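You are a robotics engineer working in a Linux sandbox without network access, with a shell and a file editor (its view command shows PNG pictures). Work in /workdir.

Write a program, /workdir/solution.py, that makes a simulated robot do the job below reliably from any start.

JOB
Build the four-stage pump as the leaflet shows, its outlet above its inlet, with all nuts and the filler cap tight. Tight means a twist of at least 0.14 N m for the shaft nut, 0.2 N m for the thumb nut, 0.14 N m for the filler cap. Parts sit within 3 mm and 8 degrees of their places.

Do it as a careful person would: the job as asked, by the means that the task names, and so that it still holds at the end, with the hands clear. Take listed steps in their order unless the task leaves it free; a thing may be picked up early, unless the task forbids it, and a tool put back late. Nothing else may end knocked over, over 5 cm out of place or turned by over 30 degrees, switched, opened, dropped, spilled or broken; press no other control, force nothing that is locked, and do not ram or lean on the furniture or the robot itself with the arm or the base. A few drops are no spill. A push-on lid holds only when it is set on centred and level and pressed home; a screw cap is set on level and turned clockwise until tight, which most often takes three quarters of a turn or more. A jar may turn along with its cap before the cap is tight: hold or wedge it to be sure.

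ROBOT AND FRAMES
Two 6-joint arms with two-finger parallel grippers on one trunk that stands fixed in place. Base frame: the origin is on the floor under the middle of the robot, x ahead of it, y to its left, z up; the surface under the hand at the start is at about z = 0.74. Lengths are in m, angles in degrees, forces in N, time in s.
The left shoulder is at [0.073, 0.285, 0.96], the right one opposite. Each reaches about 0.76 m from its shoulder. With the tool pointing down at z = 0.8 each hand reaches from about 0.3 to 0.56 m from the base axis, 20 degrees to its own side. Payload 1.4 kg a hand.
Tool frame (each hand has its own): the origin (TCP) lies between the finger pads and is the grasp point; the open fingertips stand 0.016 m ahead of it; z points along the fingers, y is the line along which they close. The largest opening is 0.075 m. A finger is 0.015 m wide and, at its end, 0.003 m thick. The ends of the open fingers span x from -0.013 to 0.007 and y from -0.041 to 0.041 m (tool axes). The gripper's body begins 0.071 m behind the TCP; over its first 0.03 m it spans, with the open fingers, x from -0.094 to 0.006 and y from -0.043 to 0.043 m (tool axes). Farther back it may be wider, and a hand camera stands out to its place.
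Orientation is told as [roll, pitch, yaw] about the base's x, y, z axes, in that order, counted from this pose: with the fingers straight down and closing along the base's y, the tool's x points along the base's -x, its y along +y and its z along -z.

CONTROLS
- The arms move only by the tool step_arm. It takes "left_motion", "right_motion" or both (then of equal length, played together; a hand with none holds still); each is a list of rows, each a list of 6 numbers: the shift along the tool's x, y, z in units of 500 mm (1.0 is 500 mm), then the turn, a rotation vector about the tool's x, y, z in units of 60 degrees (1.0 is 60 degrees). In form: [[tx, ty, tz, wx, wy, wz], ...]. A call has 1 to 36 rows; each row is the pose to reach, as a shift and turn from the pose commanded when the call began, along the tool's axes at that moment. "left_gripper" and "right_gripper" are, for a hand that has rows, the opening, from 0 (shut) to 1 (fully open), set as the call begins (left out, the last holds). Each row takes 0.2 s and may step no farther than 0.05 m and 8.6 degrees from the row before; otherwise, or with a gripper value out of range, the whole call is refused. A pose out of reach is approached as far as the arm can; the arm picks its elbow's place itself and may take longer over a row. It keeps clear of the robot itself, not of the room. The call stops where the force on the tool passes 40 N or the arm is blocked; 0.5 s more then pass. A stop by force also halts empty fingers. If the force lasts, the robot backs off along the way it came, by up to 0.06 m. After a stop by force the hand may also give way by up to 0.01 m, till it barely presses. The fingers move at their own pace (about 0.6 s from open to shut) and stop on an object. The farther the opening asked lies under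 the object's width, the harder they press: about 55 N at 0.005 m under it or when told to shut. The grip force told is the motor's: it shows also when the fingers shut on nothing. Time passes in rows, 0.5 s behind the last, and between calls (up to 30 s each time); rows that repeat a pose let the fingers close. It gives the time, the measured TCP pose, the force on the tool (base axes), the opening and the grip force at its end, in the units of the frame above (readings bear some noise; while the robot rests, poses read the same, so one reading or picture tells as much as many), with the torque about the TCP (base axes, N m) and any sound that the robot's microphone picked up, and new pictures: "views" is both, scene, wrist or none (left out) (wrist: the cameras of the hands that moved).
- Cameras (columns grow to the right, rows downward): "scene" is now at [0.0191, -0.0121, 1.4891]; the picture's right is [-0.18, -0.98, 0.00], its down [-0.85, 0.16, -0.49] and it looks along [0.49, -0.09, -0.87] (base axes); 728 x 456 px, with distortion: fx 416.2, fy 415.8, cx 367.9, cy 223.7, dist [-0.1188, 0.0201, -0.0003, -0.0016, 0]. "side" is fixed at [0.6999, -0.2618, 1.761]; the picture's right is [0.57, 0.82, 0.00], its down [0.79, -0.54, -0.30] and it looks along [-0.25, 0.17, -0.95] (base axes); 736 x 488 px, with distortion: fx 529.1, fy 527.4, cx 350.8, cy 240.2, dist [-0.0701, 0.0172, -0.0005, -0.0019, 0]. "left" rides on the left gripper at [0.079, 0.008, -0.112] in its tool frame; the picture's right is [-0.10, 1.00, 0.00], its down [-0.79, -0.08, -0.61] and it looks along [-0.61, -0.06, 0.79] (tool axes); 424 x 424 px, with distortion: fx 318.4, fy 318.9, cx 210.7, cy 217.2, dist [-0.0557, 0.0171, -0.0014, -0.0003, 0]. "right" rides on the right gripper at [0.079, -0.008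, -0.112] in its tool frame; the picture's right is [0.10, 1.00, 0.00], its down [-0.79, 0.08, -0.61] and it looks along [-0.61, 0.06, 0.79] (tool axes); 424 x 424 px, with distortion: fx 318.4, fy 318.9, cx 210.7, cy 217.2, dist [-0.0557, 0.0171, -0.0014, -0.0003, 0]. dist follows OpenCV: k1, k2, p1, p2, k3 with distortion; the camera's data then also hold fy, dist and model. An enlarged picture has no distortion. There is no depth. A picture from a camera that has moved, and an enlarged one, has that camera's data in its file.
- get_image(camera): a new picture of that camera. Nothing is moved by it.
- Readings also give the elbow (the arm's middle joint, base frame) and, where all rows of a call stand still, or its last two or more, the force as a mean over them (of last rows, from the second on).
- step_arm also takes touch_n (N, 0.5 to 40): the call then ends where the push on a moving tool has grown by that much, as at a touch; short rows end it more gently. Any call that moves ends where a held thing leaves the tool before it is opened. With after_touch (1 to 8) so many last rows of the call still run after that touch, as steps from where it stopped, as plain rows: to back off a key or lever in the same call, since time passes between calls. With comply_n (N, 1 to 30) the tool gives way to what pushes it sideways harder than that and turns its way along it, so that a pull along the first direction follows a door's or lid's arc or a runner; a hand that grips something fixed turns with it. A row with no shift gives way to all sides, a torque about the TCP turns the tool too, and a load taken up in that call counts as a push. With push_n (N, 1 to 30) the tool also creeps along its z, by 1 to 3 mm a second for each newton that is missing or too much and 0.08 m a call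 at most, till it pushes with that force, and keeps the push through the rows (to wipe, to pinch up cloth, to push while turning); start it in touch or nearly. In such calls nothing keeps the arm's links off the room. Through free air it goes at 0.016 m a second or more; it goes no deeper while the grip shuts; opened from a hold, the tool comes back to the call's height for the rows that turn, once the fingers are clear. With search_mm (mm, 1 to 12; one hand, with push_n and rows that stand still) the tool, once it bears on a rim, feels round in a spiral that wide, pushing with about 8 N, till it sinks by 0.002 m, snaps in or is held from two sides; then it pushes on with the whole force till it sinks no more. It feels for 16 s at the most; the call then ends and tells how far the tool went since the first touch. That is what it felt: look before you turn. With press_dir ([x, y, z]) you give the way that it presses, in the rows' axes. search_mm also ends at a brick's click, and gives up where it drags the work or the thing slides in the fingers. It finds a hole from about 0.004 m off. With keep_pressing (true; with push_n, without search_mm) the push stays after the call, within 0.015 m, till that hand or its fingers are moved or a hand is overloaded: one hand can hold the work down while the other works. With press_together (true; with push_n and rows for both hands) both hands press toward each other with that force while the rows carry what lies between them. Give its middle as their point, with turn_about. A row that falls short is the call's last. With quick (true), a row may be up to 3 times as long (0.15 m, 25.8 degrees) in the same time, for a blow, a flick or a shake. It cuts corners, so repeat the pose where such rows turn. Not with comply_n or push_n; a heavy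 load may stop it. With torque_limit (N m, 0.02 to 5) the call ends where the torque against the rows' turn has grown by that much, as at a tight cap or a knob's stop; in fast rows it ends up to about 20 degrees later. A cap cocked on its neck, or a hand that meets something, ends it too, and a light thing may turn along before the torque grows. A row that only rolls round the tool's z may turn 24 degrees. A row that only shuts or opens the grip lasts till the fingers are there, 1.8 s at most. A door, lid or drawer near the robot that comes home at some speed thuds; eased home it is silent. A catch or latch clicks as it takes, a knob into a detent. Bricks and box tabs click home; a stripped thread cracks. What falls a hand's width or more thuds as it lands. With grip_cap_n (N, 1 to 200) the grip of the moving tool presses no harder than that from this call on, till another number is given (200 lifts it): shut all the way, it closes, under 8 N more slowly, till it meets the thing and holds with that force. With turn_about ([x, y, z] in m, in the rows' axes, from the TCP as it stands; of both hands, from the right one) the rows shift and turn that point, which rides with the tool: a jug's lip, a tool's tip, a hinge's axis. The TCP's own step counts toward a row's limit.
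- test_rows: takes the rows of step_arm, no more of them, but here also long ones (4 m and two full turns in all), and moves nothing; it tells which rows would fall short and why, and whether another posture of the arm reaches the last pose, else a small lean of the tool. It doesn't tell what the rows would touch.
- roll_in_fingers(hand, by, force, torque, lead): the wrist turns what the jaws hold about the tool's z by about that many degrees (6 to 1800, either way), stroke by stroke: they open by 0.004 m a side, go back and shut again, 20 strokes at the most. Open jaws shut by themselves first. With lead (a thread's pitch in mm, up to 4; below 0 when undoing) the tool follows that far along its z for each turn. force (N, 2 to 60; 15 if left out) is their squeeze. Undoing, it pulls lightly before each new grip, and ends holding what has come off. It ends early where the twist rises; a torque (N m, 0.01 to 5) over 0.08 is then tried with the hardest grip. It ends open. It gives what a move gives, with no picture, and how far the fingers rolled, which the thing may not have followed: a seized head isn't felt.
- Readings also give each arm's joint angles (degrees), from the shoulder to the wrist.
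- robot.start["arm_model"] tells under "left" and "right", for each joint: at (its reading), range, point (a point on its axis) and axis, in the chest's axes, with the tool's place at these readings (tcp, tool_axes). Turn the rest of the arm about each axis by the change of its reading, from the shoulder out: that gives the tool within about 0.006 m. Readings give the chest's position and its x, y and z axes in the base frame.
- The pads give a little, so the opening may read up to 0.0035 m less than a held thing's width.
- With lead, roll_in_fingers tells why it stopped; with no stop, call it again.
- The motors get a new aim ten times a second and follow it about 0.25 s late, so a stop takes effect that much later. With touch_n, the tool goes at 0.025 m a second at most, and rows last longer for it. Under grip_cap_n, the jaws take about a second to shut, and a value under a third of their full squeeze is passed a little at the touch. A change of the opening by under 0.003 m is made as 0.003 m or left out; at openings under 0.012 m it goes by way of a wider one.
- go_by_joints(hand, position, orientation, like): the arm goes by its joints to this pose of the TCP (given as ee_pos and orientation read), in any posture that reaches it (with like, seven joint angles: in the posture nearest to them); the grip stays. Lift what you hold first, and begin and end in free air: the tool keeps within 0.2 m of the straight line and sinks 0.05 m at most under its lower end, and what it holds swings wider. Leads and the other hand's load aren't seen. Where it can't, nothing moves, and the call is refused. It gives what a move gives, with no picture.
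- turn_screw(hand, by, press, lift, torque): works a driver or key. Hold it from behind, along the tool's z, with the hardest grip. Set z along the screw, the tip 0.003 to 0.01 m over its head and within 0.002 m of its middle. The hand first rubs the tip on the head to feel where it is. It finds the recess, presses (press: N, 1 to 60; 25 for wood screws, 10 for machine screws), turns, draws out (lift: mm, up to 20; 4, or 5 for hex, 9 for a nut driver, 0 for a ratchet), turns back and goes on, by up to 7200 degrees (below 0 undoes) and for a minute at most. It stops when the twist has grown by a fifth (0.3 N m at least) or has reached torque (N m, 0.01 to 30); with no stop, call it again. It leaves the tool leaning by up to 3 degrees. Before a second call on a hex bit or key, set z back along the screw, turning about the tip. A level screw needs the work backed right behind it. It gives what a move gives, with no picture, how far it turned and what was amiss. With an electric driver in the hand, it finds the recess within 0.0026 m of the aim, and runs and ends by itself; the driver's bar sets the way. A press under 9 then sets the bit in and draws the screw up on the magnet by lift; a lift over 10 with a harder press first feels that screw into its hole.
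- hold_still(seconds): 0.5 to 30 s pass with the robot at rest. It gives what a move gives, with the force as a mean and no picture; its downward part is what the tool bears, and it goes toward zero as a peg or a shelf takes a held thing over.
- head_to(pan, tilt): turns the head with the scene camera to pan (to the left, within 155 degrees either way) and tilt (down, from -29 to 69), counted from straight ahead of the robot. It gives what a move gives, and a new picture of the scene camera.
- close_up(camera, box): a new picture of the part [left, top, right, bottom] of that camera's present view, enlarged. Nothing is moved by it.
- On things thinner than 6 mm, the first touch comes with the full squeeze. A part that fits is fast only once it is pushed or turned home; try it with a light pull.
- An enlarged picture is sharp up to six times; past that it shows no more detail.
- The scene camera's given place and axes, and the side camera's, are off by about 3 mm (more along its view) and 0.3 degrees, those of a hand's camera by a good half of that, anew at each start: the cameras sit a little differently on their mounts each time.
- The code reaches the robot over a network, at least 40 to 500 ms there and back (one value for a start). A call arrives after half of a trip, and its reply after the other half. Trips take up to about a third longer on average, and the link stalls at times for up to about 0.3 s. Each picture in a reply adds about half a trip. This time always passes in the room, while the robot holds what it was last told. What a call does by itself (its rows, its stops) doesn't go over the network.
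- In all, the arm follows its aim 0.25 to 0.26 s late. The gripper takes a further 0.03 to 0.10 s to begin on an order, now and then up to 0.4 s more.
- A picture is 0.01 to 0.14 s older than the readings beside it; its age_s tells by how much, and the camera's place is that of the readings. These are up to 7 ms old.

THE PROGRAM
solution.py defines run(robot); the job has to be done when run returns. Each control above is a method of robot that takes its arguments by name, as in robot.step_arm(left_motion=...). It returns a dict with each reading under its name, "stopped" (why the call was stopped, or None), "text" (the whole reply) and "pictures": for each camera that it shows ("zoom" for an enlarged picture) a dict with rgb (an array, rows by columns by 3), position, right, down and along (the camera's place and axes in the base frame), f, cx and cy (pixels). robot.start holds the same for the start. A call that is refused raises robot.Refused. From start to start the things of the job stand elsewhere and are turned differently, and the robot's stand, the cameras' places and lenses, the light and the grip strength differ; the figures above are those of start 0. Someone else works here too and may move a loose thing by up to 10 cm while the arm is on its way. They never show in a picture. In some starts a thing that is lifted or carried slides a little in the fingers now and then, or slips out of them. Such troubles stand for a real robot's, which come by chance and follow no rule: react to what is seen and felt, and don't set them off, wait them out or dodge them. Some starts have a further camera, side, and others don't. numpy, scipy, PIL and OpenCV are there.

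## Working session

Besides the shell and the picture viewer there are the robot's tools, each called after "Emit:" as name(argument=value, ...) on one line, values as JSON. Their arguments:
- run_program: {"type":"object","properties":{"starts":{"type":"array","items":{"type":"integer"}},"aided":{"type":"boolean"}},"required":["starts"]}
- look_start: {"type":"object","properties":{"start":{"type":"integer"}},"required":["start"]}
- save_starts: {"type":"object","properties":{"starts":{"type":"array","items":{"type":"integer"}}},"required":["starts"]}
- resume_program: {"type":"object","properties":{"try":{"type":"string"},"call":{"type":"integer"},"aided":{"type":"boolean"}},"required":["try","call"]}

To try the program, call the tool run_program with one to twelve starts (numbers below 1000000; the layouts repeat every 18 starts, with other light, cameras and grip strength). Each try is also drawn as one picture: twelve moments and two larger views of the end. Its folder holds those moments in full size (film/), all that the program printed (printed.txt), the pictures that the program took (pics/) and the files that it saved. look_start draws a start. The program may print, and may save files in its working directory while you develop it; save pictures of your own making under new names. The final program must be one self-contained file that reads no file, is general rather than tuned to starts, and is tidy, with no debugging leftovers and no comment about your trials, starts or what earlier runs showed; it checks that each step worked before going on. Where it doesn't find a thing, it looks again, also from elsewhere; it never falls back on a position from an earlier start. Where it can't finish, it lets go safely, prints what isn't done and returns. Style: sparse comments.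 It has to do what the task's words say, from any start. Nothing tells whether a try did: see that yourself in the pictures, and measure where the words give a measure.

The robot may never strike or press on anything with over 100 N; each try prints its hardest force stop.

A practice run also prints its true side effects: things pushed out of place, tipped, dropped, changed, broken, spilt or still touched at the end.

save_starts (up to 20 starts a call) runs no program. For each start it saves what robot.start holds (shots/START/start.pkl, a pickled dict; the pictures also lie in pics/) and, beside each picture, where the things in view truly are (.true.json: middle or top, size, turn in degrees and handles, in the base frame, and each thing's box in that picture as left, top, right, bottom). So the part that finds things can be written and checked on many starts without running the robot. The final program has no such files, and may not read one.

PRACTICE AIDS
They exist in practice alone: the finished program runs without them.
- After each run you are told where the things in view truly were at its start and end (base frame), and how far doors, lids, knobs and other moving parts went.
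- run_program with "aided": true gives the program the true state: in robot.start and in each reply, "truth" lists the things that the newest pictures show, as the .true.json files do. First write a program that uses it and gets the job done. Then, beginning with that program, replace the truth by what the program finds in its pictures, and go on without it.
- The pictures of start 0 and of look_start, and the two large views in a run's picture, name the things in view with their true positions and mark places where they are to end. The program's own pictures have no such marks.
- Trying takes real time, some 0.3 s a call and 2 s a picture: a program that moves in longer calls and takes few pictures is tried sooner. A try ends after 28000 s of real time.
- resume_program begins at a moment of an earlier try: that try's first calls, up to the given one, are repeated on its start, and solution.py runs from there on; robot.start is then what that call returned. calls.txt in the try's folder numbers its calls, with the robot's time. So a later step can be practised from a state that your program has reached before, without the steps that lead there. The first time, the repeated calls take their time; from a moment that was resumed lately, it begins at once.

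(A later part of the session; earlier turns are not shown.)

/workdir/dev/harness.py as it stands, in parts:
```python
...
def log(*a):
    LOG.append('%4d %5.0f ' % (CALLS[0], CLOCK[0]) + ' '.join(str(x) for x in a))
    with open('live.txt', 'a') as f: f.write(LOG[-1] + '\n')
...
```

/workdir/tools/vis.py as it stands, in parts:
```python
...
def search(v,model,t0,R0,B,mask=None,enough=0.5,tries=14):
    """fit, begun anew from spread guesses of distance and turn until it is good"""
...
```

Emit:
run_program(starts=[198,199,201,205,206,207,209,211,212,213,214,215])

```text
start 198: the program ran to its end; ended at 2254 s after 1284 calls; force stops 0; side effects: none; picture: runs/033_start198/film.png
truly, at the start (base frame, m): shaft seal middle [0.38, -0.219, 0.749], turned -79.0 degrees; impeller middle [0.674, -0.286, 0.746], turned -144.0 degrees; shaft sleeve middle [0.39, -0.271, 0.75], turned -79.0 degrees; diffuser middle [0.345, -0.001, 0.754], turned -63.0 degrees; impeller middle [0.548, -0.261, 0.746], turned 38.0 degrees; shaft sleeve middle [0.401, -0.323, 0.75], turned -79.0 degrees; diffuser middle [0.521, 0.19, 0.754], turned 155.0 degrees; impeller middle [0.608, -0.175, 0.746], turned 96.0 degrees; shaft sleeve middle [0.411, -0.375, 0.75], turned -79.0 degrees; diffuser middle [0.513, 0.092, 0.754], turned -82.0 degrees; impeller middle [0.589, -0.388, 0.746], turned 178.0 degrees; diffuser middle [0.639, 0.125, 0.754], turned 162.0 degrees; outlet head middle [0.349, 0.17, 0.76], turned -122.0 degrees; rod collar middle [0.326, -0.23, 0.748], turned -79.0 degrees; rod collar middle [0.336, -0.282, 0.748], turned -79.0 degrees; shaft nut middle [0.422, -0.427, 0.751], turned -79.0 degrees
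truly, at the end (base frame, m): shaft seal middle [0.49, -0.05, 0.791], turned -94.0 degrees; impeller middle [0.49, -0.05, 0.875], turned -156.0 degrees; shaft sleeve middle [0.489, -0.05, 0.815], turned -84.0 degrees; diffuser middle [0.489, -0.051, 0.806], turned -109.0 degrees; impeller middle [0.49, -0.05, 0.803], turned 89.0 degrees; shaft sleeve middle [0.49, -0.05, 0.839], turned -76.0 degrees; diffuser middle [0.49, -0.051, 0.854], turned 179.0 degrees; impeller middle [0.49, -0.05, 0.851], turned 85.0 degrees; shaft sleeve middle [0.49, -0.05, 0.863], turned -71.0 degrees; diffuser middle [0.489, -0.051, 0.83], turned -123.0 degrees; impeller middle [0.49, -0.05, 0.827], turned -94.0 degrees; diffuser middle [0.49, -0.05, 0.878], turned 177.0 degrees; outlet head middle [0.482, -0.05, 0.908], turned -91.0 degrees; rod collar middle [0.491, 0.0, 0.916], turned -23.0 degrees; rod collar middle [0.49, -0.101, 0.916], turned -85.0 degrees; shaft nut middle [0.49, -0.05, 0.888], turned -93.0 degrees

calls 1284 clock 2253 real 2972 cpu 96

start 199: the program ran to its end; ended at 2659 s after 1366 calls; force stops 0; side effects: none; picture: runs/033_start199/film.png
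truly, at the start (base frame, m): shaft seal middle [0.391, -0.181, 0.749], turned -85.0 degrees; impeller middle [0.568, -0.205, 0.746], turned -156.0 degrees; shaft sleeve middle [0.396, -0.233, 0.75], turned -85.0 degrees; diffuser middle [0.39, 0.383, 0.754], turned -40.0 degrees; impeller middle [0.604, -0.007, 0.746], turned 23.0 degrees; shaft sleeve middle [0.4, -0.286, 0.75], turned -85.0 degrees; diffuser middle [0.481, 0.247, 0.754], turned -103.0 degrees; impeller middle [0.358, -0.024, 0.746], turned 153.0 degrees; shaft sleeve middle [0.404, -0.339, 0.75], turned -85.0 degrees; diffuser middle [0.601, 0.207, 0.754], turned 73.0 degrees; impeller middle [0.622, -0.303, 0.746], turned 113.0 degrees; diffuser middle [0.541, 0.411, 0.754], turned -68.0 degrees; outlet head middle [0.356, 0.223, 0.76], turned -126.0 degrees; rod collar middle [0.336, -0.185, 0.748], turned -85.0 degrees; rod collar middle [0.341, -0.238, 0.748], turned -85.0 degrees; shaft nut middle [0.409, -0.392, 0.751], turned -85.0 degrees
truly, at the end (base frame, m): shaft seal middle [0.49, 0.0, 0.791], turned -106.0 degrees; impeller middle [0.49, 0.0, 0.851], turned -151.0 degrees; shaft sleeve middle [0.49, 0.0, 0.839], turned -91.0 degrees; diffuser middle [0.49, 0.0, 0.854], turned -56.0 degrees; impeller middle [0.49, 0.0, 0.875], turned -37.0 degrees; shaft sleeve middle [0.49, 0.0, 0.815], turned -92.0 degrees; diffuser middle [0.49, 0.0, 0.806], turned -90.0 degrees; impeller middle [0.49, 0.0, 0.803], turned 88.0 degrees; shaft sleeve middle [0.49, 0.0, 0.863], turned -75.0 degrees; diffuser middle [0.489, 0.0, 0.83], turned 81.0 degrees; impeller middle [0.49, 0.0, 0.827], turned 87.0 degrees; diffuser middle [0.49, 0.0, 0.878], turned -144.0 degrees; outlet head middle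 [0.482, 0.0, 0.908], turned -92.0 degrees; rod collar middle [0.492, 0.05, 0.916], turned -35.0 degrees; rod collar middle [0.489, -0.05, 0.916], turned -106.0 degrees; shaft nut middle [0.49, 0.0, 0.888], turned -113.0 degrees
111 the impeller is not where it was
calls 1366 clock 2658 real 3798 cpu 146

start 201: the program ran to its end; ended at 2376 s after 1344 calls; force stops 0; side effects: none; picture: runs/033_start201/film.png
truly, at the start (base frame, m): shaft seal middle [0.391, -0.051, 0.749], turned -88.0 degrees; impeller middle [0.344, 0.05, 0.746], turned 39.0 degrees; shaft sleeve middle [0.393, -0.104, 0.75], turned -88.0 degrees; diffuser middle [0.598, 0.103, 0.754], turned -172.0 degrees; impeller middle [0.517, -0.332, 0.746], turned 83.0 degrees; shaft sleeve middle [0.395, -0.157, 0.75], turned -88.0 degrees; diffuser middle [0.504, 0.48, 0.754], turned 64.0 degrees; impeller middle [0.602, 0.018, 0.746], turned 15.0 degrees; shaft sleeve middle [0.397, -0.21, 0.75], turned -88.0 degrees; diffuser middle [0.376, 0.144, 0.754], turned 119.0 degrees; impeller middle [0.638, -0.124, 0.746], turned 85.0 degrees; diffuser middle [0.458, 0.289, 0.754], turned -51.0 degrees; outlet head middle [0.312, 0.368, 0.76], turned 147.0 degrees; rod collar middle [0.336, -0.053, 0.748], turned -88.0 degrees; rod collar middle [0.338, -0.106, 0.748], turned -88.0 degrees; shaft nut middle [0.398, -0.263, 0.751], turned -88.0 degrees
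truly, at the end (base frame, m): shaft seal middle [0.49, 0.1, 0.791], turned -45.0 degrees; impeller middle [0.49, 0.1, 0.803], turned 28.0 degrees; shaft sleeve middle [0.49, 0.1, 0.815], turned -40.0 degrees; diffuser middle [0.49, 0.1, 0.878], turned 161.0 degrees; impeller middle [0.49, 0.1, 0.827], turned 88.0 degrees; shaft sleeve middle [0.49, 0.1, 0.839], turned -43.0 degrees; diffuser middle [0.49, 0.099, 0.806], turned 43.0 degrees; impeller middle [0.49, 0.1, 0.875], turned 84.0 degrees; shaft sleeve middle [0.49, 0.1, 0.863], turned -38.0 degrees; diffuser middle [0.49, 0.1, 0.854], turned 77.0 degrees; impeller middle [0.49, 0.1, 0.851], turned 86.0 degrees; diffuser middle [0.49, 0.1, 0.83], turned -58.0 degrees; outlet head middle [0.482, 0.101, 0.908], turned -92.0 degrees; rod collar middle [0.492, 0.15, 0.916], turned -42.0 degrees; rod collar middle [0.489, 0.05, 0.916], turned -41.0 degrees; shaft nut middle [0.49, 0.1, 0.888], turned -40.0 degrees
642 the shaft nut does not go onto its post
calls 1344 clock 2376 real 3293 cpu 79

start 205: the program ran to its end; ended at 2242 s after 1282 calls; force stops 0; side effects: none; picture: runs/033_start205/film.png
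truly, at the start (base frame, m): shaft seal middle [0.285, -0.036, 0.749], turned -88.0 degrees; impeller middle [0.403, -0.049, 0.746], turned -103.0 degrees; shaft sleeve middle [0.287, -0.088, 0.75], turned -88.0 degrees; diffuser middle [0.525, 0.22, 0.754], turned -175.0 degrees; impeller middle [0.454, -0.204, 0.746], turned -126.0 degrees; shaft sleeve middle [0.289, -0.141, 0.75], turned -88.0 degrees; diffuser middle [0.439, 0.388, 0.754], turned -100.0 degrees; impeller middle [0.487, -0.084, 0.746], turned 0.0 degrees; shaft sleeve middle [0.291, -0.194, 0.75], turned -88.0 degrees; diffuser middle [0.272, 0.468, 0.754], turned -4.0 degrees; impeller middle [0.497, 0.054, 0.746], turned -150.0 degrees; diffuser middle [0.528, 0.388, 0.754], turned -6.0 degrees; outlet head middle [0.223, 0.29, 0.76], turned -37.0 degrees; rod collar middle [0.23, -0.037, 0.748], turned -88.0 degrees; rod collar middle [0.232, -0.09, 0.748], turned -88.0 degrees; shaft nut middle [0.293, -0.247, 0.751], turned -88.0 degrees
truly, at the end (base frame, m): shaft seal middle [0.39, 0.15, 0.791], turned -14.0 degrees; impeller middle [0.39, 0.15, 0.803], turned -150.0 degrees; shaft sleeve middle [0.39, 0.15, 0.815], turned -31.0 degrees; diffuser middle [0.39, 0.149, 0.854], turned 138.0 degrees; impeller middle [0.39, 0.15, 0.875], turned -96.0 degrees; shaft sleeve middle [0.39, 0.15, 0.839], turned -33.0 degrees; diffuser middle [0.39, 0.15, 0.806], turned -115.0 degrees; impeller middle [0.39, 0.15, 0.851], turned 27.0 degrees; shaft sleeve middle [0.39, 0.15, 0.863], turned -27.0 degrees; diffuser middle [0.39, 0.15, 0.878], turned -115.0 degrees; impeller middle [0.39, 0.15, 0.827], turned 148.0 degrees; diffuser middle [0.39, 0.15, 0.83], turned -13.0 degrees; outlet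 head middle [0.382, 0.15, 0.908], turned -90.0 degrees; rod collar middle [0.39, 0.1, 0.916], turned -2.0 degrees; rod collar middle [0.391, 0.2, 0.916], turned -14.0 degrees; shaft nut middle [0.39, 0.15, 0.888], turned -55.0 degrees
704 the arm was stopped: None | 717 the arm was stopped: None | 731 the arm was stopped: None | 743 the arm was stopped: None | 860 the arm was stopped: None | 912 the thumb nut slipped out of the fingers
calls 1282 clock 2242 real 3270 cpu 93

start 206: the program ran to its end; ended at 2501 s after 1500 calls; force stops 1, the hardest at 40 N; side effects: none; picture: runs/033_start206/film.png
truly, at the start (base frame, m): shaft seal middle [0.527, -0.122, 0.749], turned -93.0 degrees; impeller middle [0.685, -0.139, 0.746], turned 148.0 degrees; shaft sleeve middle [0.523, -0.175, 0.75], turned -93.0 degrees; diffuser middle [0.659, 0.218, 0.754], turned -31.0 degrees; impeller middle [0.618, -0.243, 0.746], turned -174.0 degrees; shaft sleeve middle [0.52, -0.228, 0.75], turned -93.0 degrees; diffuser middle [0.429, 0.116, 0.754], turned -5.0 degrees; impeller middle [0.481, -0.027, 0.746], turned 123.0 degrees; shaft sleeve middle [0.517, -0.281, 0.75], turned -93.0 degrees; diffuser middle [0.573, 0.336, 0.754], turned -47.0 degrees; impeller middle [0.737, -0.278, 0.746], turned -41.0 degrees; outlet head middle [0.459, 0.295, 0.76], turned -73.0 degrees; rod collar middle [0.472, -0.119, 0.748], turned -93.0 degrees; rod collar middle [0.469, -0.172, 0.748], turned -93.0 degrees; shaft nut middle [0.514, -0.334, 0.751], turned -93.0 degrees; thumb nut middle [0.465, -0.225, 0.751], turned -93.0 degrees
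truly, at the end (base frame, m): shaft seal middle [0.59, 0.05, 0.791], turned -65.0 degrees; impeller middle [0.59, 0.05, 0.875], turned -156.0 degrees; shaft sleeve middle [0.59, 0.05, 0.863], turned -94.0 degrees; diffuser middle [0.591, 0.05, 0.854], turned -36.0 degrees; impeller middle [0.59, 0.05, 0.827], turned -93.0 degrees; shaft sleeve middle [0.591, 0.05, 0.815], turned -100.0 degrees; diffuser middle [0.591, 0.051, 0.806], turned 19.0 degrees; impeller middle [0.59, 0.05, 0.803], turned 145.0 degrees; shaft sleeve middle [0.59, 0.05, 0.839], turned -88.0 degrees; diffuser middle [0.591, 0.05, 0.83], turned -47.0 degrees; impeller middle [0.59, 0.05, 0.851], turned -34.0 degrees; diffuser middle [0.591, 0.05, 0.878], turned -133.0 degrees; outlet head middle [0.582, 0.05, 0.908], turned -90.0 degrees; rod collar middle [0.591, 0.1, 0.916], turned -107.0 degrees; rod collar middle [0.433, 0.268, 0.744], turned -42.0 degrees; shaft nut middle [0.59, 0.05, 0.888], turned -109.0 degrees
Stopped: there is no room to set the collar down. Not done: collar, thumb nut, thumb nut, cap.
The hands could not be taken clear.
1066 the collar does not go onto its post | 1166 the collar does not go onto its post | 1267 the collar does not go onto its post | 1371 the collar does not go onto its post | 1499 the collar has slid in the fingers | 1499 there is no room to set the collar down | 1499 there is no room to set the collar down | 1499 there is no room to set the collar down | 1499 there is no room to set the collar down | 1499 there is no room to set the collar down | 1499 there is no room to set the collar down | 1499 there is no room to set the collar down
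calls 1500 clock 2499 real 3395 cpu 102

start 207: the program ran to its end; ended at 2540 s after 1343 calls; force stops 0; side effects: none; picture: runs/033_start207/film.png
truly, at the start (base frame, m): shaft seal middle [0.481, -0.108, 0.749], turned -82.0 degrees; impeller middle [0.629, -0.137, 0.746], turned -109.0 degrees; shaft sleeve middle [0.489, -0.16, 0.75], turned -82.0 degrees; diffuser middle [0.494, 0.224, 0.754], turned -47.0 degrees; impeller middle [0.425, 0.001, 0.746], turned 96.0 degrees; shaft sleeve middle [0.496, -0.212, 0.75], turned -82.0 degrees; diffuser middle [0.656, 0.222, 0.754], turned -166.0 degrees; impeller middle [0.656, 0.049, 0.746], turned 123.0 degrees; shaft sleeve middle [0.504, -0.265, 0.75], turned -82.0 degrees; diffuser middle [0.387, 0.09, 0.754], turned 119.0 degrees; impeller middle [0.663, -0.252, 0.746], turned -63.0 degrees; diffuser middle [0.761, 0.316, 0.754], turned 72.0 degrees; outlet head middle [0.491, 0.356, 0.76], turned 63.0 degrees; rod collar middle [0.427, -0.115, 0.748], turned -82.0 degrees; rod collar middle [0.434, -0.168, 0.748], turned -82.0 degrees; shaft nut middle [0.512, -0.317, 0.751], turned -82.0 degrees
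truly, at the end (base frame, m): shaft seal middle [0.541, 0.049, 0.791], turned -43.0 degrees; impeller middle [0.54, 0.05, 0.827], turned -33.0 degrees; shaft sleeve middle [0.541, 0.05, 0.815], turned -53.0 degrees; diffuser middle [0.54, 0.05, 0.806], turned -36.0 degrees; impeller middle [0.54, 0.05, 0.803], turned 88.0 degrees; shaft sleeve middle [0.54, 0.05, 0.863], turned -82.0 degrees; diffuser middle [0.54, 0.05, 0.854], turned -162.0 degrees; impeller middle [0.54, 0.05, 0.875], turned 144.0 degrees; shaft sleeve middle [0.54, 0.05, 0.839], turned -74.0 degrees; diffuser middle [0.54, 0.05, 0.83], turned 145.0 degrees; impeller middle [0.54, 0.05, 0.851], turned 26.0 degrees; diffuser middle [0.541, 0.05, 0.878], turned 71.0 degrees; outlet head middle [0.532, 0.05, 0.908], turned -91.0 degrees; rod collar middle [0.542, 0.1, 0.916], turned -40.0 degrees; rod collar middle [0.54, 0.0, 0.916], turned -91.0 degrees; shaft nut middle [0.54, 0.05, 0.888], turned -108.0 degrees
99 the impeller is not where it was
calls 1343 clock 2539 real 3464 cpu 73

start 209: the program ran to its end; ended at 2338 s after 1188 calls; force stops 0; side effects: none; picture: runs/033_start209/film.png
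truly, at the start (base frame, m): shaft seal middle [0.372, -0.155, 0.749], turned -82.0 degrees; impeller middle [0.499, -0.178, 0.746], turned 47.0 degrees; shaft sleeve middle [0.379, -0.208, 0.75], turned -82.0 degrees; diffuser middle [0.467, 0.156, 0.754], turned -7.0 degrees; impeller middle [0.505, -0.286, 0.746], turned 95.0 degrees; shaft sleeve middle [0.387, -0.26, 0.75], turned -82.0 degrees; diffuser middle [0.361, 0.298, 0.754], turned 60.0 degrees; impeller middle [0.572, 0.135, 0.746], turned 63.0 degrees; shaft sleeve middle [0.394, -0.313, 0.75], turned -82.0 degrees; diffuser middle [0.518, 0.244, 0.754], turned -83.0 degrees; impeller middle [0.578, -0.173, 0.746], turned 99.0 degrees; diffuser middle [0.529, 0.356, 0.754], turned 144.0 degrees; outlet head middle [0.338, 0.07, 0.76], turned -134.0 degrees; rod collar middle [0.318, -0.162, 0.748], turned -82.0 degrees; rod collar middle [0.325, -0.215, 0.748], turned -82.0 degrees; shaft nut middle [0.401, -0.365, 0.751], turned -82.0 degrees
truly, at the end (base frame, m): shaft seal middle [0.49, -0.001, 0.791], turned -107.0 degrees; impeller middle [0.49, 0.0, 0.851], turned 85.0 degrees; shaft sleeve middle [0.49, 0.0, 0.839], turned -95.0 degrees; diffuser middle [0.49, 0.0, 0.806], turned 11.0 degrees; impeller middle [0.49, 0.0, 0.803], turned 149.0 degrees; shaft sleeve middle [0.49, 0.0, 0.815], turned -92.0 degrees; diffuser middle [0.49, 0.0, 0.878], turned 5.0 degrees; impeller middle [0.49, 0.0, 0.827], turned 87.0 degrees; shaft sleeve middle [0.49, -0.001, 0.863], turned -76.0 degrees; diffuser middle [0.49, -0.001, 0.854], turned -88.0 degrees; impeller middle [0.49, 0.0, 0.875], turned 84.0 degrees; diffuser middle [0.49, 0.0, 0.83], turned 143.0 degrees; outlet head middle [0.482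, 0.0, 0.908], turned -91.0 degrees; rod collar middle [0.491, 0.05, 0.916], turned -28.0 degrees; rod collar middle [0.49, -0.05, 0.916], turned -114.0 degrees; shaft nut middle [0.49, 0.0, 0.888], turned -105.0 degrees

calls 1188 clock 2337 real 3324 cpu 63

start 211: the program ran to its end; ended at 2448 s after 1184 calls; force stops 0; side effects: none; picture: runs/033_start211/film.png
truly, at the start (base frame, m): shaft seal middle [0.4, -0.1, 0.749], turned -90.0 degrees; impeller middle [0.658, -0.14, 0.746], turned 11.0 degrees; shaft sleeve middle [0.4, -0.153, 0.75], turned -90.0 degrees; diffuser middle [0.626, 0.016, 0.754], turned 141.0 degrees; impeller middle [0.495, -0.329, 0.746], turned 16.0 degrees; shaft sleeve middle [0.399, -0.206, 0.75], turned -90.0 degrees; diffuser middle [0.6, 0.294, 0.754], turned -113.0 degrees; impeller middle [0.5, -0.105, 0.746], turned -148.0 degrees; shaft sleeve middle [0.399, -0.259, 0.75], turned -90.0 degrees; diffuser middle [0.5, 0.426, 0.754], turned 152.0 degrees; impeller middle [0.559, -0.411, 0.746], turned -104.0 degrees; diffuser middle [0.322, 0.068, 0.754], turned 44.0 degrees; outlet head middle [0.406, 0.253, 0.76], turned -110.0 degrees; rod collar middle [0.345, -0.1, 0.748], turned -90.0 degrees; rod collar middle [0.345, -0.153, 0.748], turned -90.0 degrees; shaft nut middle [0.398, -0.312, 0.751], turned -90.0 degrees
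truly, at the end (base frame, m): shaft seal middle [0.49, 0.05, 0.791], turned -50.0 degrees; impeller middle [0.49, 0.05, 0.803], turned -30.0 degrees; shaft sleeve middle [0.491, 0.05, 0.815], turned -39.0 degrees; diffuser middle [0.491, 0.05, 0.878], turned 106.0 degrees; impeller middle [0.49, 0.05, 0.851], turned 29.0 degrees; shaft sleeve middle [0.49, 0.05, 0.863], turned -43.0 degrees; diffuser middle [0.491, 0.05, 0.854], turned -171.0 degrees; impeller middle [0.49, 0.05, 0.875], turned -156.0 degrees; shaft sleeve middle [0.491, 0.05, 0.839], turned -86.0 degrees; diffuser middle [0.491, 0.05, 0.806], turned 135.0 degrees; impeller middle [0.491, 0.05, 0.827], turned -90.0 degrees; diffuser middle [0.49, 0.05, 0.83], turned 89.0 degrees; outlet head middle [0.482, 0.05, 0.908], turned -91.0 degrees; rod collar middle [0.491, 0.099, 0.916], turned -45.0 degrees; rod collar middle [0.49, 0.0, 0.916], turned -42.0 degrees; shaft nut middle [0.49, 0.05, 0.888], turned -107.0 degrees

calls 1184 clock 2447 real 3393 cpu 87

start 212: the program ran to its end; ended at 2760 s after 1343 calls; force stops 0; side effects: none; picture: runs/033_start212/film.png
truly, at the start (base frame, m): shaft seal middle [0.437, -0.165, 0.749], turned -84.0 degrees; impeller middle [0.404, -0.063, 0.746], turned 7.0 degrees; shaft sleeve middle [0.442, -0.218, 0.75], turned -84.0 degrees; diffuser middle [0.409, 0.282, 0.754], turned -31.0 degrees; impeller middle [0.743, -0.341, 0.746], turned 42.0 degrees; shaft sleeve middle [0.447, -0.27, 0.75], turned -84.0 degrees; diffuser middle [0.6, 0.28, 0.754], turned 115.0 degrees; impeller middle [0.566, -0.273, 0.746], turned 52.0 degrees; shaft sleeve middle [0.453, -0.323, 0.75], turned -84.0 degrees; diffuser middle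 [0.537, 0.175, 0.754], turned 7.0 degrees; impeller middle [0.723, -0.232, 0.746], turned -19.0 degrees; diffuser middle [0.731, 0.32, 0.754], turned 1.0 degrees; outlet head middle [0.376, 0.136, 0.76], turned -45.0 degrees; rod collar middle [0.382, -0.171, 0.748], turned -84.0 degrees; rod collar middle [0.387, -0.223, 0.748], turned -84.0 degrees; shaft nut middle [0.458, -0.376, 0.751], turned -84.0 degrees
truly, at the end (base frame, m): shaft seal middle [0.54, 0.0, 0.791], turned -105.0 degrees; impeller middle [0.54, 0.0, 0.803], turned -30.0 degrees; shaft sleeve middle [0.54, 0.0, 0.839], turned -90.0 degrees; diffuser middle [0.539, 0.0, 0.83], turned -35.0 degrees; impeller middle [0.54, 0.0, 0.875], turned 25.0 degrees; shaft sleeve middle [0.54, 0.0, 0.815], turned -86.0 degrees; diffuser middle [0.539, 0.0, 0.854], turned 114.0 degrees; impeller middle [0.54, 0.0, 0.827], turned 27.0 degrees; shaft sleeve middle [0.539, 0.0, 0.863], turned -81.0 degrees; diffuser middle [0.539, 0.0, 0.806], turned 21.0 degrees; impeller middle [0.54, 0.0, 0.851], turned -36.0 degrees; diffuser middle [0.54, 0.0, 0.878], turned -5.0 degrees; outlet head middle [0.532, 0.0, 0.908], turned -91.0 degrees; rod collar middle [0.541, 0.049, 0.916], turned -38.0 degrees; rod collar middle [0.54, -0.05, 0.916], turned -87.0 degrees; shaft nut middle [0.54, 0.0, 0.888], turned -100.0 degrees

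calls 1343 clock 2759 real 3915 cpu 74

start 213: the program ran to its end; ended at 1709 s after 1292 calls; force stops 0; side effects: none; picture: runs/033_start213/film.png
truly, at the start (base frame, m): shaft seal middle [0.397, -0.11, 0.749], turned -98.0 degrees; impeller middle [0.619, -0.091, 0.746], turned -81.0 degrees; shaft sleeve middle [0.39, -0.163, 0.75], turned -98.0 degrees; diffuser middle [0.638, 0.387, 0.754], turned -55.0 degrees; impeller middle [0.536, 0.203, 0.746], turned -88.0 degrees; shaft sleeve middle [0.382, -0.215, 0.75], turned -98.0 degrees; diffuser middle [0.347, 0.113, 0.754], turned -4.0 degrees; impeller middle [0.583, -0.298, 0.746], turned -113.0 degrees; shaft sleeve middle [0.375, -0.268, 0.75], turned -98.0 degrees; diffuser middle [0.572, 0.283, 0.754], turned 153.0 degrees; impeller middle [0.607, -0.211, 0.746], turned -12.0 degrees; diffuser middle [0.608, 0.006, 0.754], turned -16.0 degrees; outlet head middle [0.394, 0.245, 0.76], turned 144.0 degrees; rod collar middle [0.342, -0.103, 0.748], turned -98.0 degrees; rod collar middle [0.335, -0.156, 0.748], turned -98.0 degrees; shaft nut middle [0.368, -0.321, 0.751], turned -98.0 degrees
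truly, at the end (base frame, m): shaft seal middle [0.491, 0.049, 0.791], turned -48.0 degrees; impeller middle [0.491, 0.05, 0.851], turned -92.0 degrees; shaft sleeve middle [0.491, 0.05, 0.815], turned -43.0 degrees; diffuser middle [0.491, 0.05, 0.806], turned -66.0 degrees; impeller middle [0.491, 0.05, 0.803], turned -151.0 degrees; shaft sleeve middle [0.491, 0.05, 0.863], turned -101.0 degrees; diffuser middle [0.492, 0.05, 0.854], turned -29.0 degrees; impeller middle [0.49, 0.05, 0.875], turned -98.0 degrees; shaft sleeve middle [0.491, 0.049, 0.839], turned -93.0 degrees; diffuser middle [0.492, 0.05, 0.83], turned 168.0 degrees; impeller middle [0.49, 0.05, 0.827], turned -33.0 degrees; diffuser middle [0.608, 0.006, 0.754], turned -16.0 degrees; outlet head middle [0.394, 0.245, 0.76], turned 144.0 degrees; rod collar middle [0.342, -0.103, 0.748], turned -98.0 degrees; rod collar middle [0.335, -0.155, 0.748], turned -98.0 degrees; shaft nut middle [0.49, 0.05, 0.888], turned -116.0 degrees
Stopped: the diffuser is nowhere to be seen. Not done: diffuser, head, collar, collar, thumb nut, thumb nut, cap.
753 the diffuser is nowhere to be seen | 823 the diffuser is nowhere to be seen | 895 the diffuser is nowhere to be seen | 970 the diffuser is nowhere to be seen | 1048 the diffuser is nowhere to be seen | 1129 the diffuser is nowhere to be seen | 1209 the diffuser is nowhere to be seen | 1289 the diffuser is nowhere to be seen
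calls 1292 clock 1708 real 2136 cpu 217

start 214: the program ran to its end; ended at 2427 s after 1298 calls; force stops 0; side effects: none; picture: runs/033_start214/film.png
truly, at the start (base frame, m): shaft seal middle [0.382, -0.031, 0.749], turned -81.0 degrees; impeller middle [0.607, -0.016, 0.746], turned 177.0 degrees; shaft sleeve middle [0.39, -0.083, 0.75], turned -81.0 degrees; diffuser middle [0.35, 0.255, 0.754], turned -178.0 degrees; impeller middle [0.659, -0.195, 0.746], turned 52.0 degrees; shaft sleeve middle [0.398, -0.135, 0.75], turned -81.0 degrees; diffuser middle [0.316, 0.096, 0.754], turned -150.0 degrees; impeller middle [0.558, -0.18, 0.746], turned 73.0 degrees; shaft sleeve middle [0.406, -0.188, 0.75], turned -81.0 degrees; diffuser middle [0.596, 0.14, 0.754], turned 77.0 degrees; impeller middle [0.619, -0.109, 0.746], turned 93.0 degrees; diffuser middle [0.58, 0.47, 0.754], turned 68.0 degrees; outlet head middle [0.414, 0.38, 0.76], turned 152.0 degrees; rod collar middle [0.327, -0.039, 0.748], turned -81.0 degrees; rod collar middle [0.335, -0.091, 0.748], turned -81.0 degrees; shaft nut middle [0.414, -0.24, 0.751], turned -81.0 degrees
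truly, at the end (base frame, m): shaft seal middle [0.491, 0.15, 0.791], turned -46.0 degrees; impeller middle [0.491, 0.15, 0.803], turned 150.0 degrees; shaft sleeve middle [0.491, 0.15, 0.815], turned -30.0 degrees; diffuser middle [0.492, 0.151, 0.854], turned 122.0 degrees; impeller middle [0.659, -0.195, 0.746], turned 52.0 degrees; shaft sleeve middle [0.491, 0.149, 0.839], turned -32.0 degrees; diffuser middle [0.491, 0.15, 0.83], turned -104.0 degrees; impeller middle [0.491, 0.15, 0.827], turned 30.0 degrees; shaft sleeve middle [0.491, 0.15, 0.863], turned -29.0 degrees; diffuser middle [0.492, 0.151, 0.878], turned 43.0 degrees; impeller middle [0.491, 0.15, 0.851], turned 90.0 degrees; diffuser middle [0.491, 0.15, 0.806], turned 62.0 degrees; outlet head middle [0.414, 0.38, 0.76], turned 152.0 degrees; rod collar middle [0.327, -0.039, 0.748], turned -81.0 degrees; rod collar middle [0.335, -0.091, 0.748], turned -81.0 degrees; shaft nut middle [0.414, -0.24, 0.751], turned -81.0 degrees
Stopped: the diffuser does not go all the way down. Not done: diffuser, impeller, shaft nut, diffuser, head, collar, collar, thumb nut, thumb nut, cap.
608 the diffuser is not on its post | 746 the diffuser does not go all the way down | 839 the diffuser does not go all the way down | 931 the diffuser does not go all the way down | 1021 the diffuser does not go all the way down | 1110 the diffuser does not go all the way down | 1203 the diffuser does not go all the way down | 1294 the diffuser does not go all the way down
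calls 1298 clock 2426 real 2940 cpu 203

start 215: the program ran to its end; ended at 999 s after 657 calls; force stops 0; side effects: st lock is still touched; picture: runs/033_start215/film.png
truly, at the start (base frame, m): shaft seal middle [0.493, -0.044, 0.749], turned -97.0 degrees; impeller middle [0.686, 0.242, 0.746], turned 64.0 degrees; shaft sleeve middle [0.487, -0.096, 0.75], turned -97.0 degrees; diffuser middle [0.568, 0.287, 0.754], turned -155.0 degrees; impeller middle [0.623, -0.256, 0.746], turned -103.0 degrees; shaft sleeve middle [0.481, -0.149, 0.75], turned -97.0 degrees; diffuser middle [0.457, 0.368, 0.754], turned 43.0 degrees; impeller middle [0.611, -0.135, 0.746], turned 1.0 degrees; shaft sleeve middle [0.475, -0.202, 0.75], turned -97.0 degrees; diffuser middle [0.585, 0.414, 0.754], turned -35.0 degrees; impeller middle [0.757, -0.169, 0.746], turned 155.0 degrees; diffuser middle [0.653, -0.042, 0.754], turned -178.0 degrees; outlet head middle [0.416, 0.101, 0.76], turned -31.0 degrees; rod collar middle [0.439, -0.037, 0.748], turned -97.0 degrees; rod collar middle [0.433, -0.09, 0.748], turned -97.0 degrees; shaft nut middle [0.468, -0.254, 0.751], turned -97.0 degrees
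truly, at the end (base frame, m): shaft seal middle [0.591, 0.1, 0.791], turned -60.0 degrees; impeller middle [0.591, 0.1, 0.85], turned 90.0 degrees; shaft sleeve middle [0.591, 0.1, 0.815], turned -61.0 degrees; diffuser middle [0.591, 0.099, 0.83], turned -155.0 degrees; impeller middle [0.591, 0.1, 0.803], turned -30.0 degrees; shaft sleeve middle [0.591, 0.1, 0.838], turned -60.0 degrees; diffuser middle [0.591, 0.1, 0.806], turned 30.0 degrees; impeller middle [0.591, 0.1, 0.827], turned 30.0 degrees; shaft sleeve middle [0.591, 0.099, 0.862], turned -56.0 degrees; diffuser middle [0.591, 0.099, 0.854], turned -45.0 degrees; impeller middle [0.591, 0.1, 0.874], turned 150.0 degrees; diffuser middle [0.653, -0.042, 0.754], turned -178.0 degrees; outlet head middle [0.416, 0.101, 0.76], turned -31.0 degrees; rod collar middle [0.439, -0.037, 0.748], turned -97.0 degrees; rod collar middle [0.433, -0.09, 0.748], turned -97.0 degrees; shaft nut middle [0.595, 0.1, 0.908], turned -78.0 degrees
Stopped: there is no room to set the shaft nut down. Not done: shaft nut, diffuser, head, collar, collar, thumb nut, thumb nut, cap.
The hands could not be taken clear.
646 the shaft nut does not go onto its post | 647 there is no room to set the shaft nut down | 648 there is no room to set the shaft nut down | 649 there is no room to set the shaft nut down | 650 there is no room to set the shaft nut down | 651 there is no room to set the shaft nut down | 652 there is no room to set the shaft nut down | 653 there is no room to set the shaft nut down
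calls 657 clock 998 real 1129 cpu 55
```

```bash
cd /workdir; awk '/CHECKPOINT 11 /,/CHECKPOINT t11.1 /' runs/033_start215/log.txt | cut -c1-190 | grep -v -E " go |identify|tilt"
```

```text
 554   823 CHECKPOINT 11 554
 559   832 sight shaft nut 0.75 [-6.69 -0.81  3.25] [-0.09  0.36 19.07]
 559   832 plan shaft nut right {'cost': 4.829, 'lean': 52.5, 'pick': 4.984, 'place': 24.984, 'lowest': 0.15}
 561   834 sight shaft nut 0.68 [-0.22 -1.32 -0.28] [-0.16  0.62 19.07]
 566   842 gripped shaft nut miss 0.4 width 17.8 [ 0.19 -0.81 -0.02] [ 0.8 -0.4  0.2]
 569   848 held shaft nut 0.59 [ 0.34  0.07 -0.28] [ 0.06  0.81 -0.12]
 570   848 pump 0.62 [ 2.21 -1.47  0.99] [-0.06  0.08  0.11]
 576   859 lined up 1.5
 577   859 held shaft nut 0.62 [ 0.6  -0.07 -0.18] [ 0.15  2.38 -0.2 ]
 578   859 pump 0.62 [1.05 0.03 1.05] [-0.03  0.02  0.11]
 582   866 lined up 0.6
 583   866 held shaft nut 0.64 [ 0.78  0.55 -1.27] [ 0.11 -0.32 -0.19]
 584   866 pump 0.60 [0.85 0.74 1.77] [-0.03 -0.04  0.12]
 587   872 lined up 0.5
 588   873 lower 148.0 [2.11 2.93 5.13] [-0.5 -0.5  0.4]
 589   875 pushed [3.59 2.25 5.77] [7.3 7.4 1. ]
 591   883 wiggled [1.05 2.27 5.26] [2.3 1.3 1.1]
 594   894 wiggled [2.18 2.31 5.01] [2.3 1.8 2.3]
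 597   897 held shaft nut 0.68 [ 0.07 -0.07 -0.13] [-0.1   0.21  0.07]
 598   897 pump 0.61 [1.07 0.56 1.74] [ 0.01 -0.05  0.11]
 603   906 lined up 0.6
 604   906 held shaft nut 0.69 [ 0.31  0.1  -0.54] [-0.04  0.07  0.04]
 605   906 pump 0.60 [0.99 0.54 1.72] [-0.02 -0.04  0.11]
 606   909 lower 148.0 [0.96 1.03 5.11] [-0.4 -0.2  1.5]
 607   910 pushed [1.27 0.51 5.23] [-2.8 -2.2  1. ]
 609   918 wiggled [3.69 1.38 5.71] [2.4 0.4 1.2]
 612   930 wiggled [3.28 0.9  5.14] [-1.  -1.   0.8]
 615   933 held shaft nut 0.67 [ 0.15  0.23 -0.15] [-0.03  0.04  0.04]
 616   933 pump 0.62 [ 2.17 -0.74  1.76] [-0.01  0.04  0.11]
 622   943 lined up 2.3
 623   943 held shaft nut 0.65 [ 0.07  0.18 -0.15] [-0.1   0.1   0.11]
 624   943 pump 0.59 [ 2.3  -1.12  1.76] [-0.04  0.05  0.1 ]
 630   954 lined up 4.0
 631   954 held shaft nut 0.67 [ 0.03 -0.06  0.01] [-0.04 -0.01  0.02]
 632   954 pump 0.61 [ 1.36 -0.22  1.03] [-0.09  0.02  0.11]
 638   965 lined up 0.9
 639   967 lower 148.0 [3.51 1.64 5.92] [1.8 0.8 2.6]
 640   968 pushed [1.85 3.51 6.45] [ 4.4  2.1 -1.2]
 642   976 wiggled [3.01 1.01 6.31] [5.4 4.7 1.3]
 645   987 wiggled [2.57 0.55 6.25] [2.3 2.1 1.3]
 646   989 CHECKPOINT t11.0 646
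 647   990 TROUBLE there is no room to set the shaft nut down
 647   990 CHECKPOINT t11.1 647
```

```bash
cd /workdir; awk '/CHECKPOINT 11 /,/CHECKPOINT t11.0 /' runs/033_start201/log.txt | cut -c1-190 | grep -v -E " go |identify|tilt"
```

```text
 554   831 CHECKPOINT 11 554
 559   840 sight shaft nut 0.76 [-3.86  2.14  6.94] [-0.2   0.26  1.64]
 559   840 plan shaft nut right {'cost': 2.518, 'lean': 50.0, 'pick': 4.702, 'place': 14.702, 'lowest': 0.15}
 561   842 sight shaft nut 0.69 [-0.9   0.08  0.55] [-0.19  0.48  1.91]
 566   850 gripped shaft nut miss 0.7 width 18.2 [ 0.83 -0.13 -0.14] [ 0.6 -0.2  2.8]
 569   857 held shaft nut 0.72 [-0.42  0.04 -1.52] [ 0.09  0.37 -0.05]
 570   857 pump 0.63 [ 2.16 -0.74  0.24] [-0.08  0.07  0.01]
 576   867 lined up 0.9
 577   867 held shaft nut 0.76 [ 0.3  -0.01 -0.5 ] [ 0.05 -0.   -0.04]
 578   867 pump 0.63 [ 1.76 -0.08  0.52] [-0.04  0.06  0.06]
 584   877 lined up 1.6
 585   877 held shaft nut 0.77 [ 0.13  0.05 -0.18] [-0.05  0.    0.08]
 586   877 pump 0.63 [0.4  1.18 0.15] [ 0.03 -0.04  0.11]
 590   885 lined up 0.6
 591   887 lower 148.0 [ 0.71 -0.92  5.65] [2.  3.8 6.1]
 592   888 pushed [-0.18 -0.8   5.85] [-0.3  1.6  2.9]
 594   896 wiggled [-0.25 -0.7   5.65] [-3.9 -3.1  1. ]
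 597   907 wiggled [-0.77 -0.78  5.33] [-3.2 -2.2  2. ]
 600   910 held shaft nut 0.74 [ 0.06 -0.01 -0.08] [ 0.07  0.14 -0.02]
 601   910 pump 0.63 [ 2.04 -0.7   0.58] [-0.06  0.08  0.04]
 606   920 lined up 0.6
 607   920 held shaft nut 0.75 [ 0.   -0.02  0.  ] [ 0.06  0.05 -0.03]
 608   920 pump 0.64 [1.45 0.01 0.31] [-0.02  0.01  0.06]
 609   922 lower 148.0 [1.45 1.81 6.35] [0.6 1.8 2.1]
 610   923 pushed [2.12 1.28 6.51] [-1.1 -1.6  1.5]
 612   932 wiggled [1.41 1.68 6.22] [-1.4 -1.8  0.9]
 614   941 wiggled [1.68 1.65 5.94] [-6.9 -8.6 -0.3]
 617   944 held shaft nut 0.75 [ 0.04  0.03 -0.03] [0.   0.05 0.05]
 618   944 pump 0.62 [0.43 0.98 0.7 ] [-0.01 -0.03  0.09]
 624   954 lined up 1.8
 625   954 held shaft nut 0.75 [ 0.01 -0.01 -0.06] [ 0.04 -0.   -0.01]
 626   954 pump 0.63 [0.05 1.34 0.69] [ 0.   -0.06  0.1 ]
 632   965 lined up 0.2
 633   965 held shaft nut 0.76 [ 0.   -0.03  0.  ] [ 0.06  0.03 -0.01]
 634   965 pump 0.63 [1.05 0.75 0.07] [-0.02  0.01  0.08]
 635   968 lower 148.0 [-0.52 -0.66  5.98] [-0.2  1.9  4.4]
 636   969 pushed [-0.96 -0.56  5.88] [-2.4 -2.6  1.6]
 638   977 wiggled [-0.95 -0.27  5.79] [-0.4  0.3  3.5]
 641   988 wiggled [-1.26 -0.04  5.58] [-1.4 -0.6  3.1]
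 642   990 CHECKPOINT t11.0 642
```

```bash
cd /workdir; cat > /tmp/dn.py <<'E'
import re,glob,numpy as np,sys
S=[int(x) for x in sys.argv[2].split(',')]
for f in sorted(glob.glob('/workdir/runs/%s/log.txt'%sys.argv[1])):
    step=None; out=[]; post=False
    for l in open(f):
        w=l.split()
        if len(w)<3: continue
        if w[2]=='CHECKPOINT' and w[3].isdigit(): step=int(w[3]); post=False
        if step in S:
            V=[np.array(v.split(),float) for v in re.findall(r'\[([-\d. e+]+)\]',l)]
            if w[2]=='plan':
                out.append('| s%d %s L%s:'%(step,re.search(r'(left|right)',l).group(1)[0],re.search(r"'lean': ([\d.]+)",l).group(1)))
            if w[2]=='pump': dz=V[0][2]
            if w[2]=='lower':
                z=float(w[3]); out.append('%.1f(%.1f,%.1f)'%(z+V[0][2],V[0][0],V[0][1]))
            if w[2] in('wiggled','pushed'): out.append('%s%.1f'%(w[2][0],z+V[0][2]))
            if w[2]=='first': out.append('T%s'%w[4]); post=True
            if w[2]=='on' and (post or S[0] in(14,15)): out.append('post %.1f'%V[0][2]); post=False
    print(f.split('/')[-2],' '.join(out)[:330])
E
python3 /tmp/dn.py '03[03]*' 11;python3 /tmp/dn.py '028*' 11
```

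```text
030_start113 | s11 l L45.0: 152.0(0.3,0.1) T30 post 149.9
030_start114 | s11 r L45.0: 148.9(-0.1,-0.7) T30 post 149.7
030_start115 | s11 l L40.0: 149.1(-0.3,-1.1) T30 post 149.2
030_start118 | s11 l L45.0: 151.6(-0.9,-0.1) T30 post 150.0
030_start120 | s11 r L50.0: 151.3(-0.8,0.9) T25 post 148.6
030_start125 | s11 r L52.5: 152.4(0.0,-0.3) T15 post 150.2
033_start198 | s11 r L32.5: 149.5(-1.7,1.6) T35 post 150.1
033_start199 | s11 r L40.0: 152.7(-0.6,-0.6) p152.5 T40 post 149.5
033_start201 | s11 r L50.0: 153.7(0.7,-0.9) p153.8 w153.7 w153.3 154.3(1.4,1.8) p154.5 w154.2 w153.9 154.0(-0.5,-0.7) p153.9 w153.8 w153.6 | s11 l L27.5: 149.3(-0.3,-0.7) T90 post 149.3
033_start205 | s11 l L40.0: 149.4(-0.8,0.1) T30 post 150.2
033_start206 | s11 r L50.0: 148.3(-0.8,0.2) T25 post 149.8
033_start207 | s11 r L50.0: 148.6(-1.4,0.2) T30 post 148.6
033_start209 | s11 r L37.5: 151.8(-0.7,0.5) T40 post 149.5
033_start211 | s11 r L45.0: 148.6(-0.8,-0.3) T35 post 149.7
033_start212 | s11 r L45.0: 153.2(1.7,-0.6) p154.0 w149.7 T35 post 149.1
033_start213 | s11 r L42.5: 151.9(-0.6,0.6) T35 post 148.2
033_start214 
033_start215 | s11 r L52.5: 153.1(2.1,2.9) p153.8 w153.3 w153.0 153.1(1.0,1.0) p153.2 w153.7 w153.1 153.9(3.5,1.6) p154.4 w154.3 w154.2
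028_start110 | s11 r L42.5: 153.8(3.6,1.3) p153.9 w154.0 w154.1 149.9(-1.6,1.1) T30 post 149.3
028_start112 | s11 r L47.5: 153.2(-0.3,1.1) p153.0 w152.1 T25 post 149.8
028_start113 | s11 l L45.0: 148.8(-0.9,-0.1) T30 post 149.5
028_start114 | s11 r L45.0: 153.1(-0.2,-0.0) p153.1 w152.4 T30 post 149.5
028_start115 | s11 l L40.0: 155.3(0.0,-0.7) p155.6 w155.4 w155.3 155.2(-0.2,-0.2) p155.2 w155.3 w155.1 155.4(1.1,1.3) p155.4 w155.2 w155.0 | s11 l L20.0: 149.1(-0.3,-0.6) T90 post 149.3
028_start116 | s11 r L50.0: 153.7(-0.2,0.4) p153.6 w153.6 w155.1 154.8(2.5,2.8) p155.0 w154.5 w154.7 153.9(4.1,3.8) p154.5 w153.9 w154.0 | s11 l L47.5: 152.0(0.9,1.3) T20 post 149.6
028_start117 | s11 r L50.0: 149.1(-2.4,1.6) T30 post 149.5
028_start118 | s11 l L45.0: 151.9(-0.7,-1.4) T30 post 149.3
028_start120 | s11 r L50.0: 148.4(-0.5,-0.8) T25 post 149.0
028_start122 | s11 r L45.0: 148.9(-1.2,-0.8) T35 post 149.2
028_start124 | s11 l L47.5: 153.4(0.1,-0.0) p153.1 w149.9 T30 post 149.9
028_start125 | s11 r L52.5: 148.7(0.2,-1.1) T15 post 149.3
```

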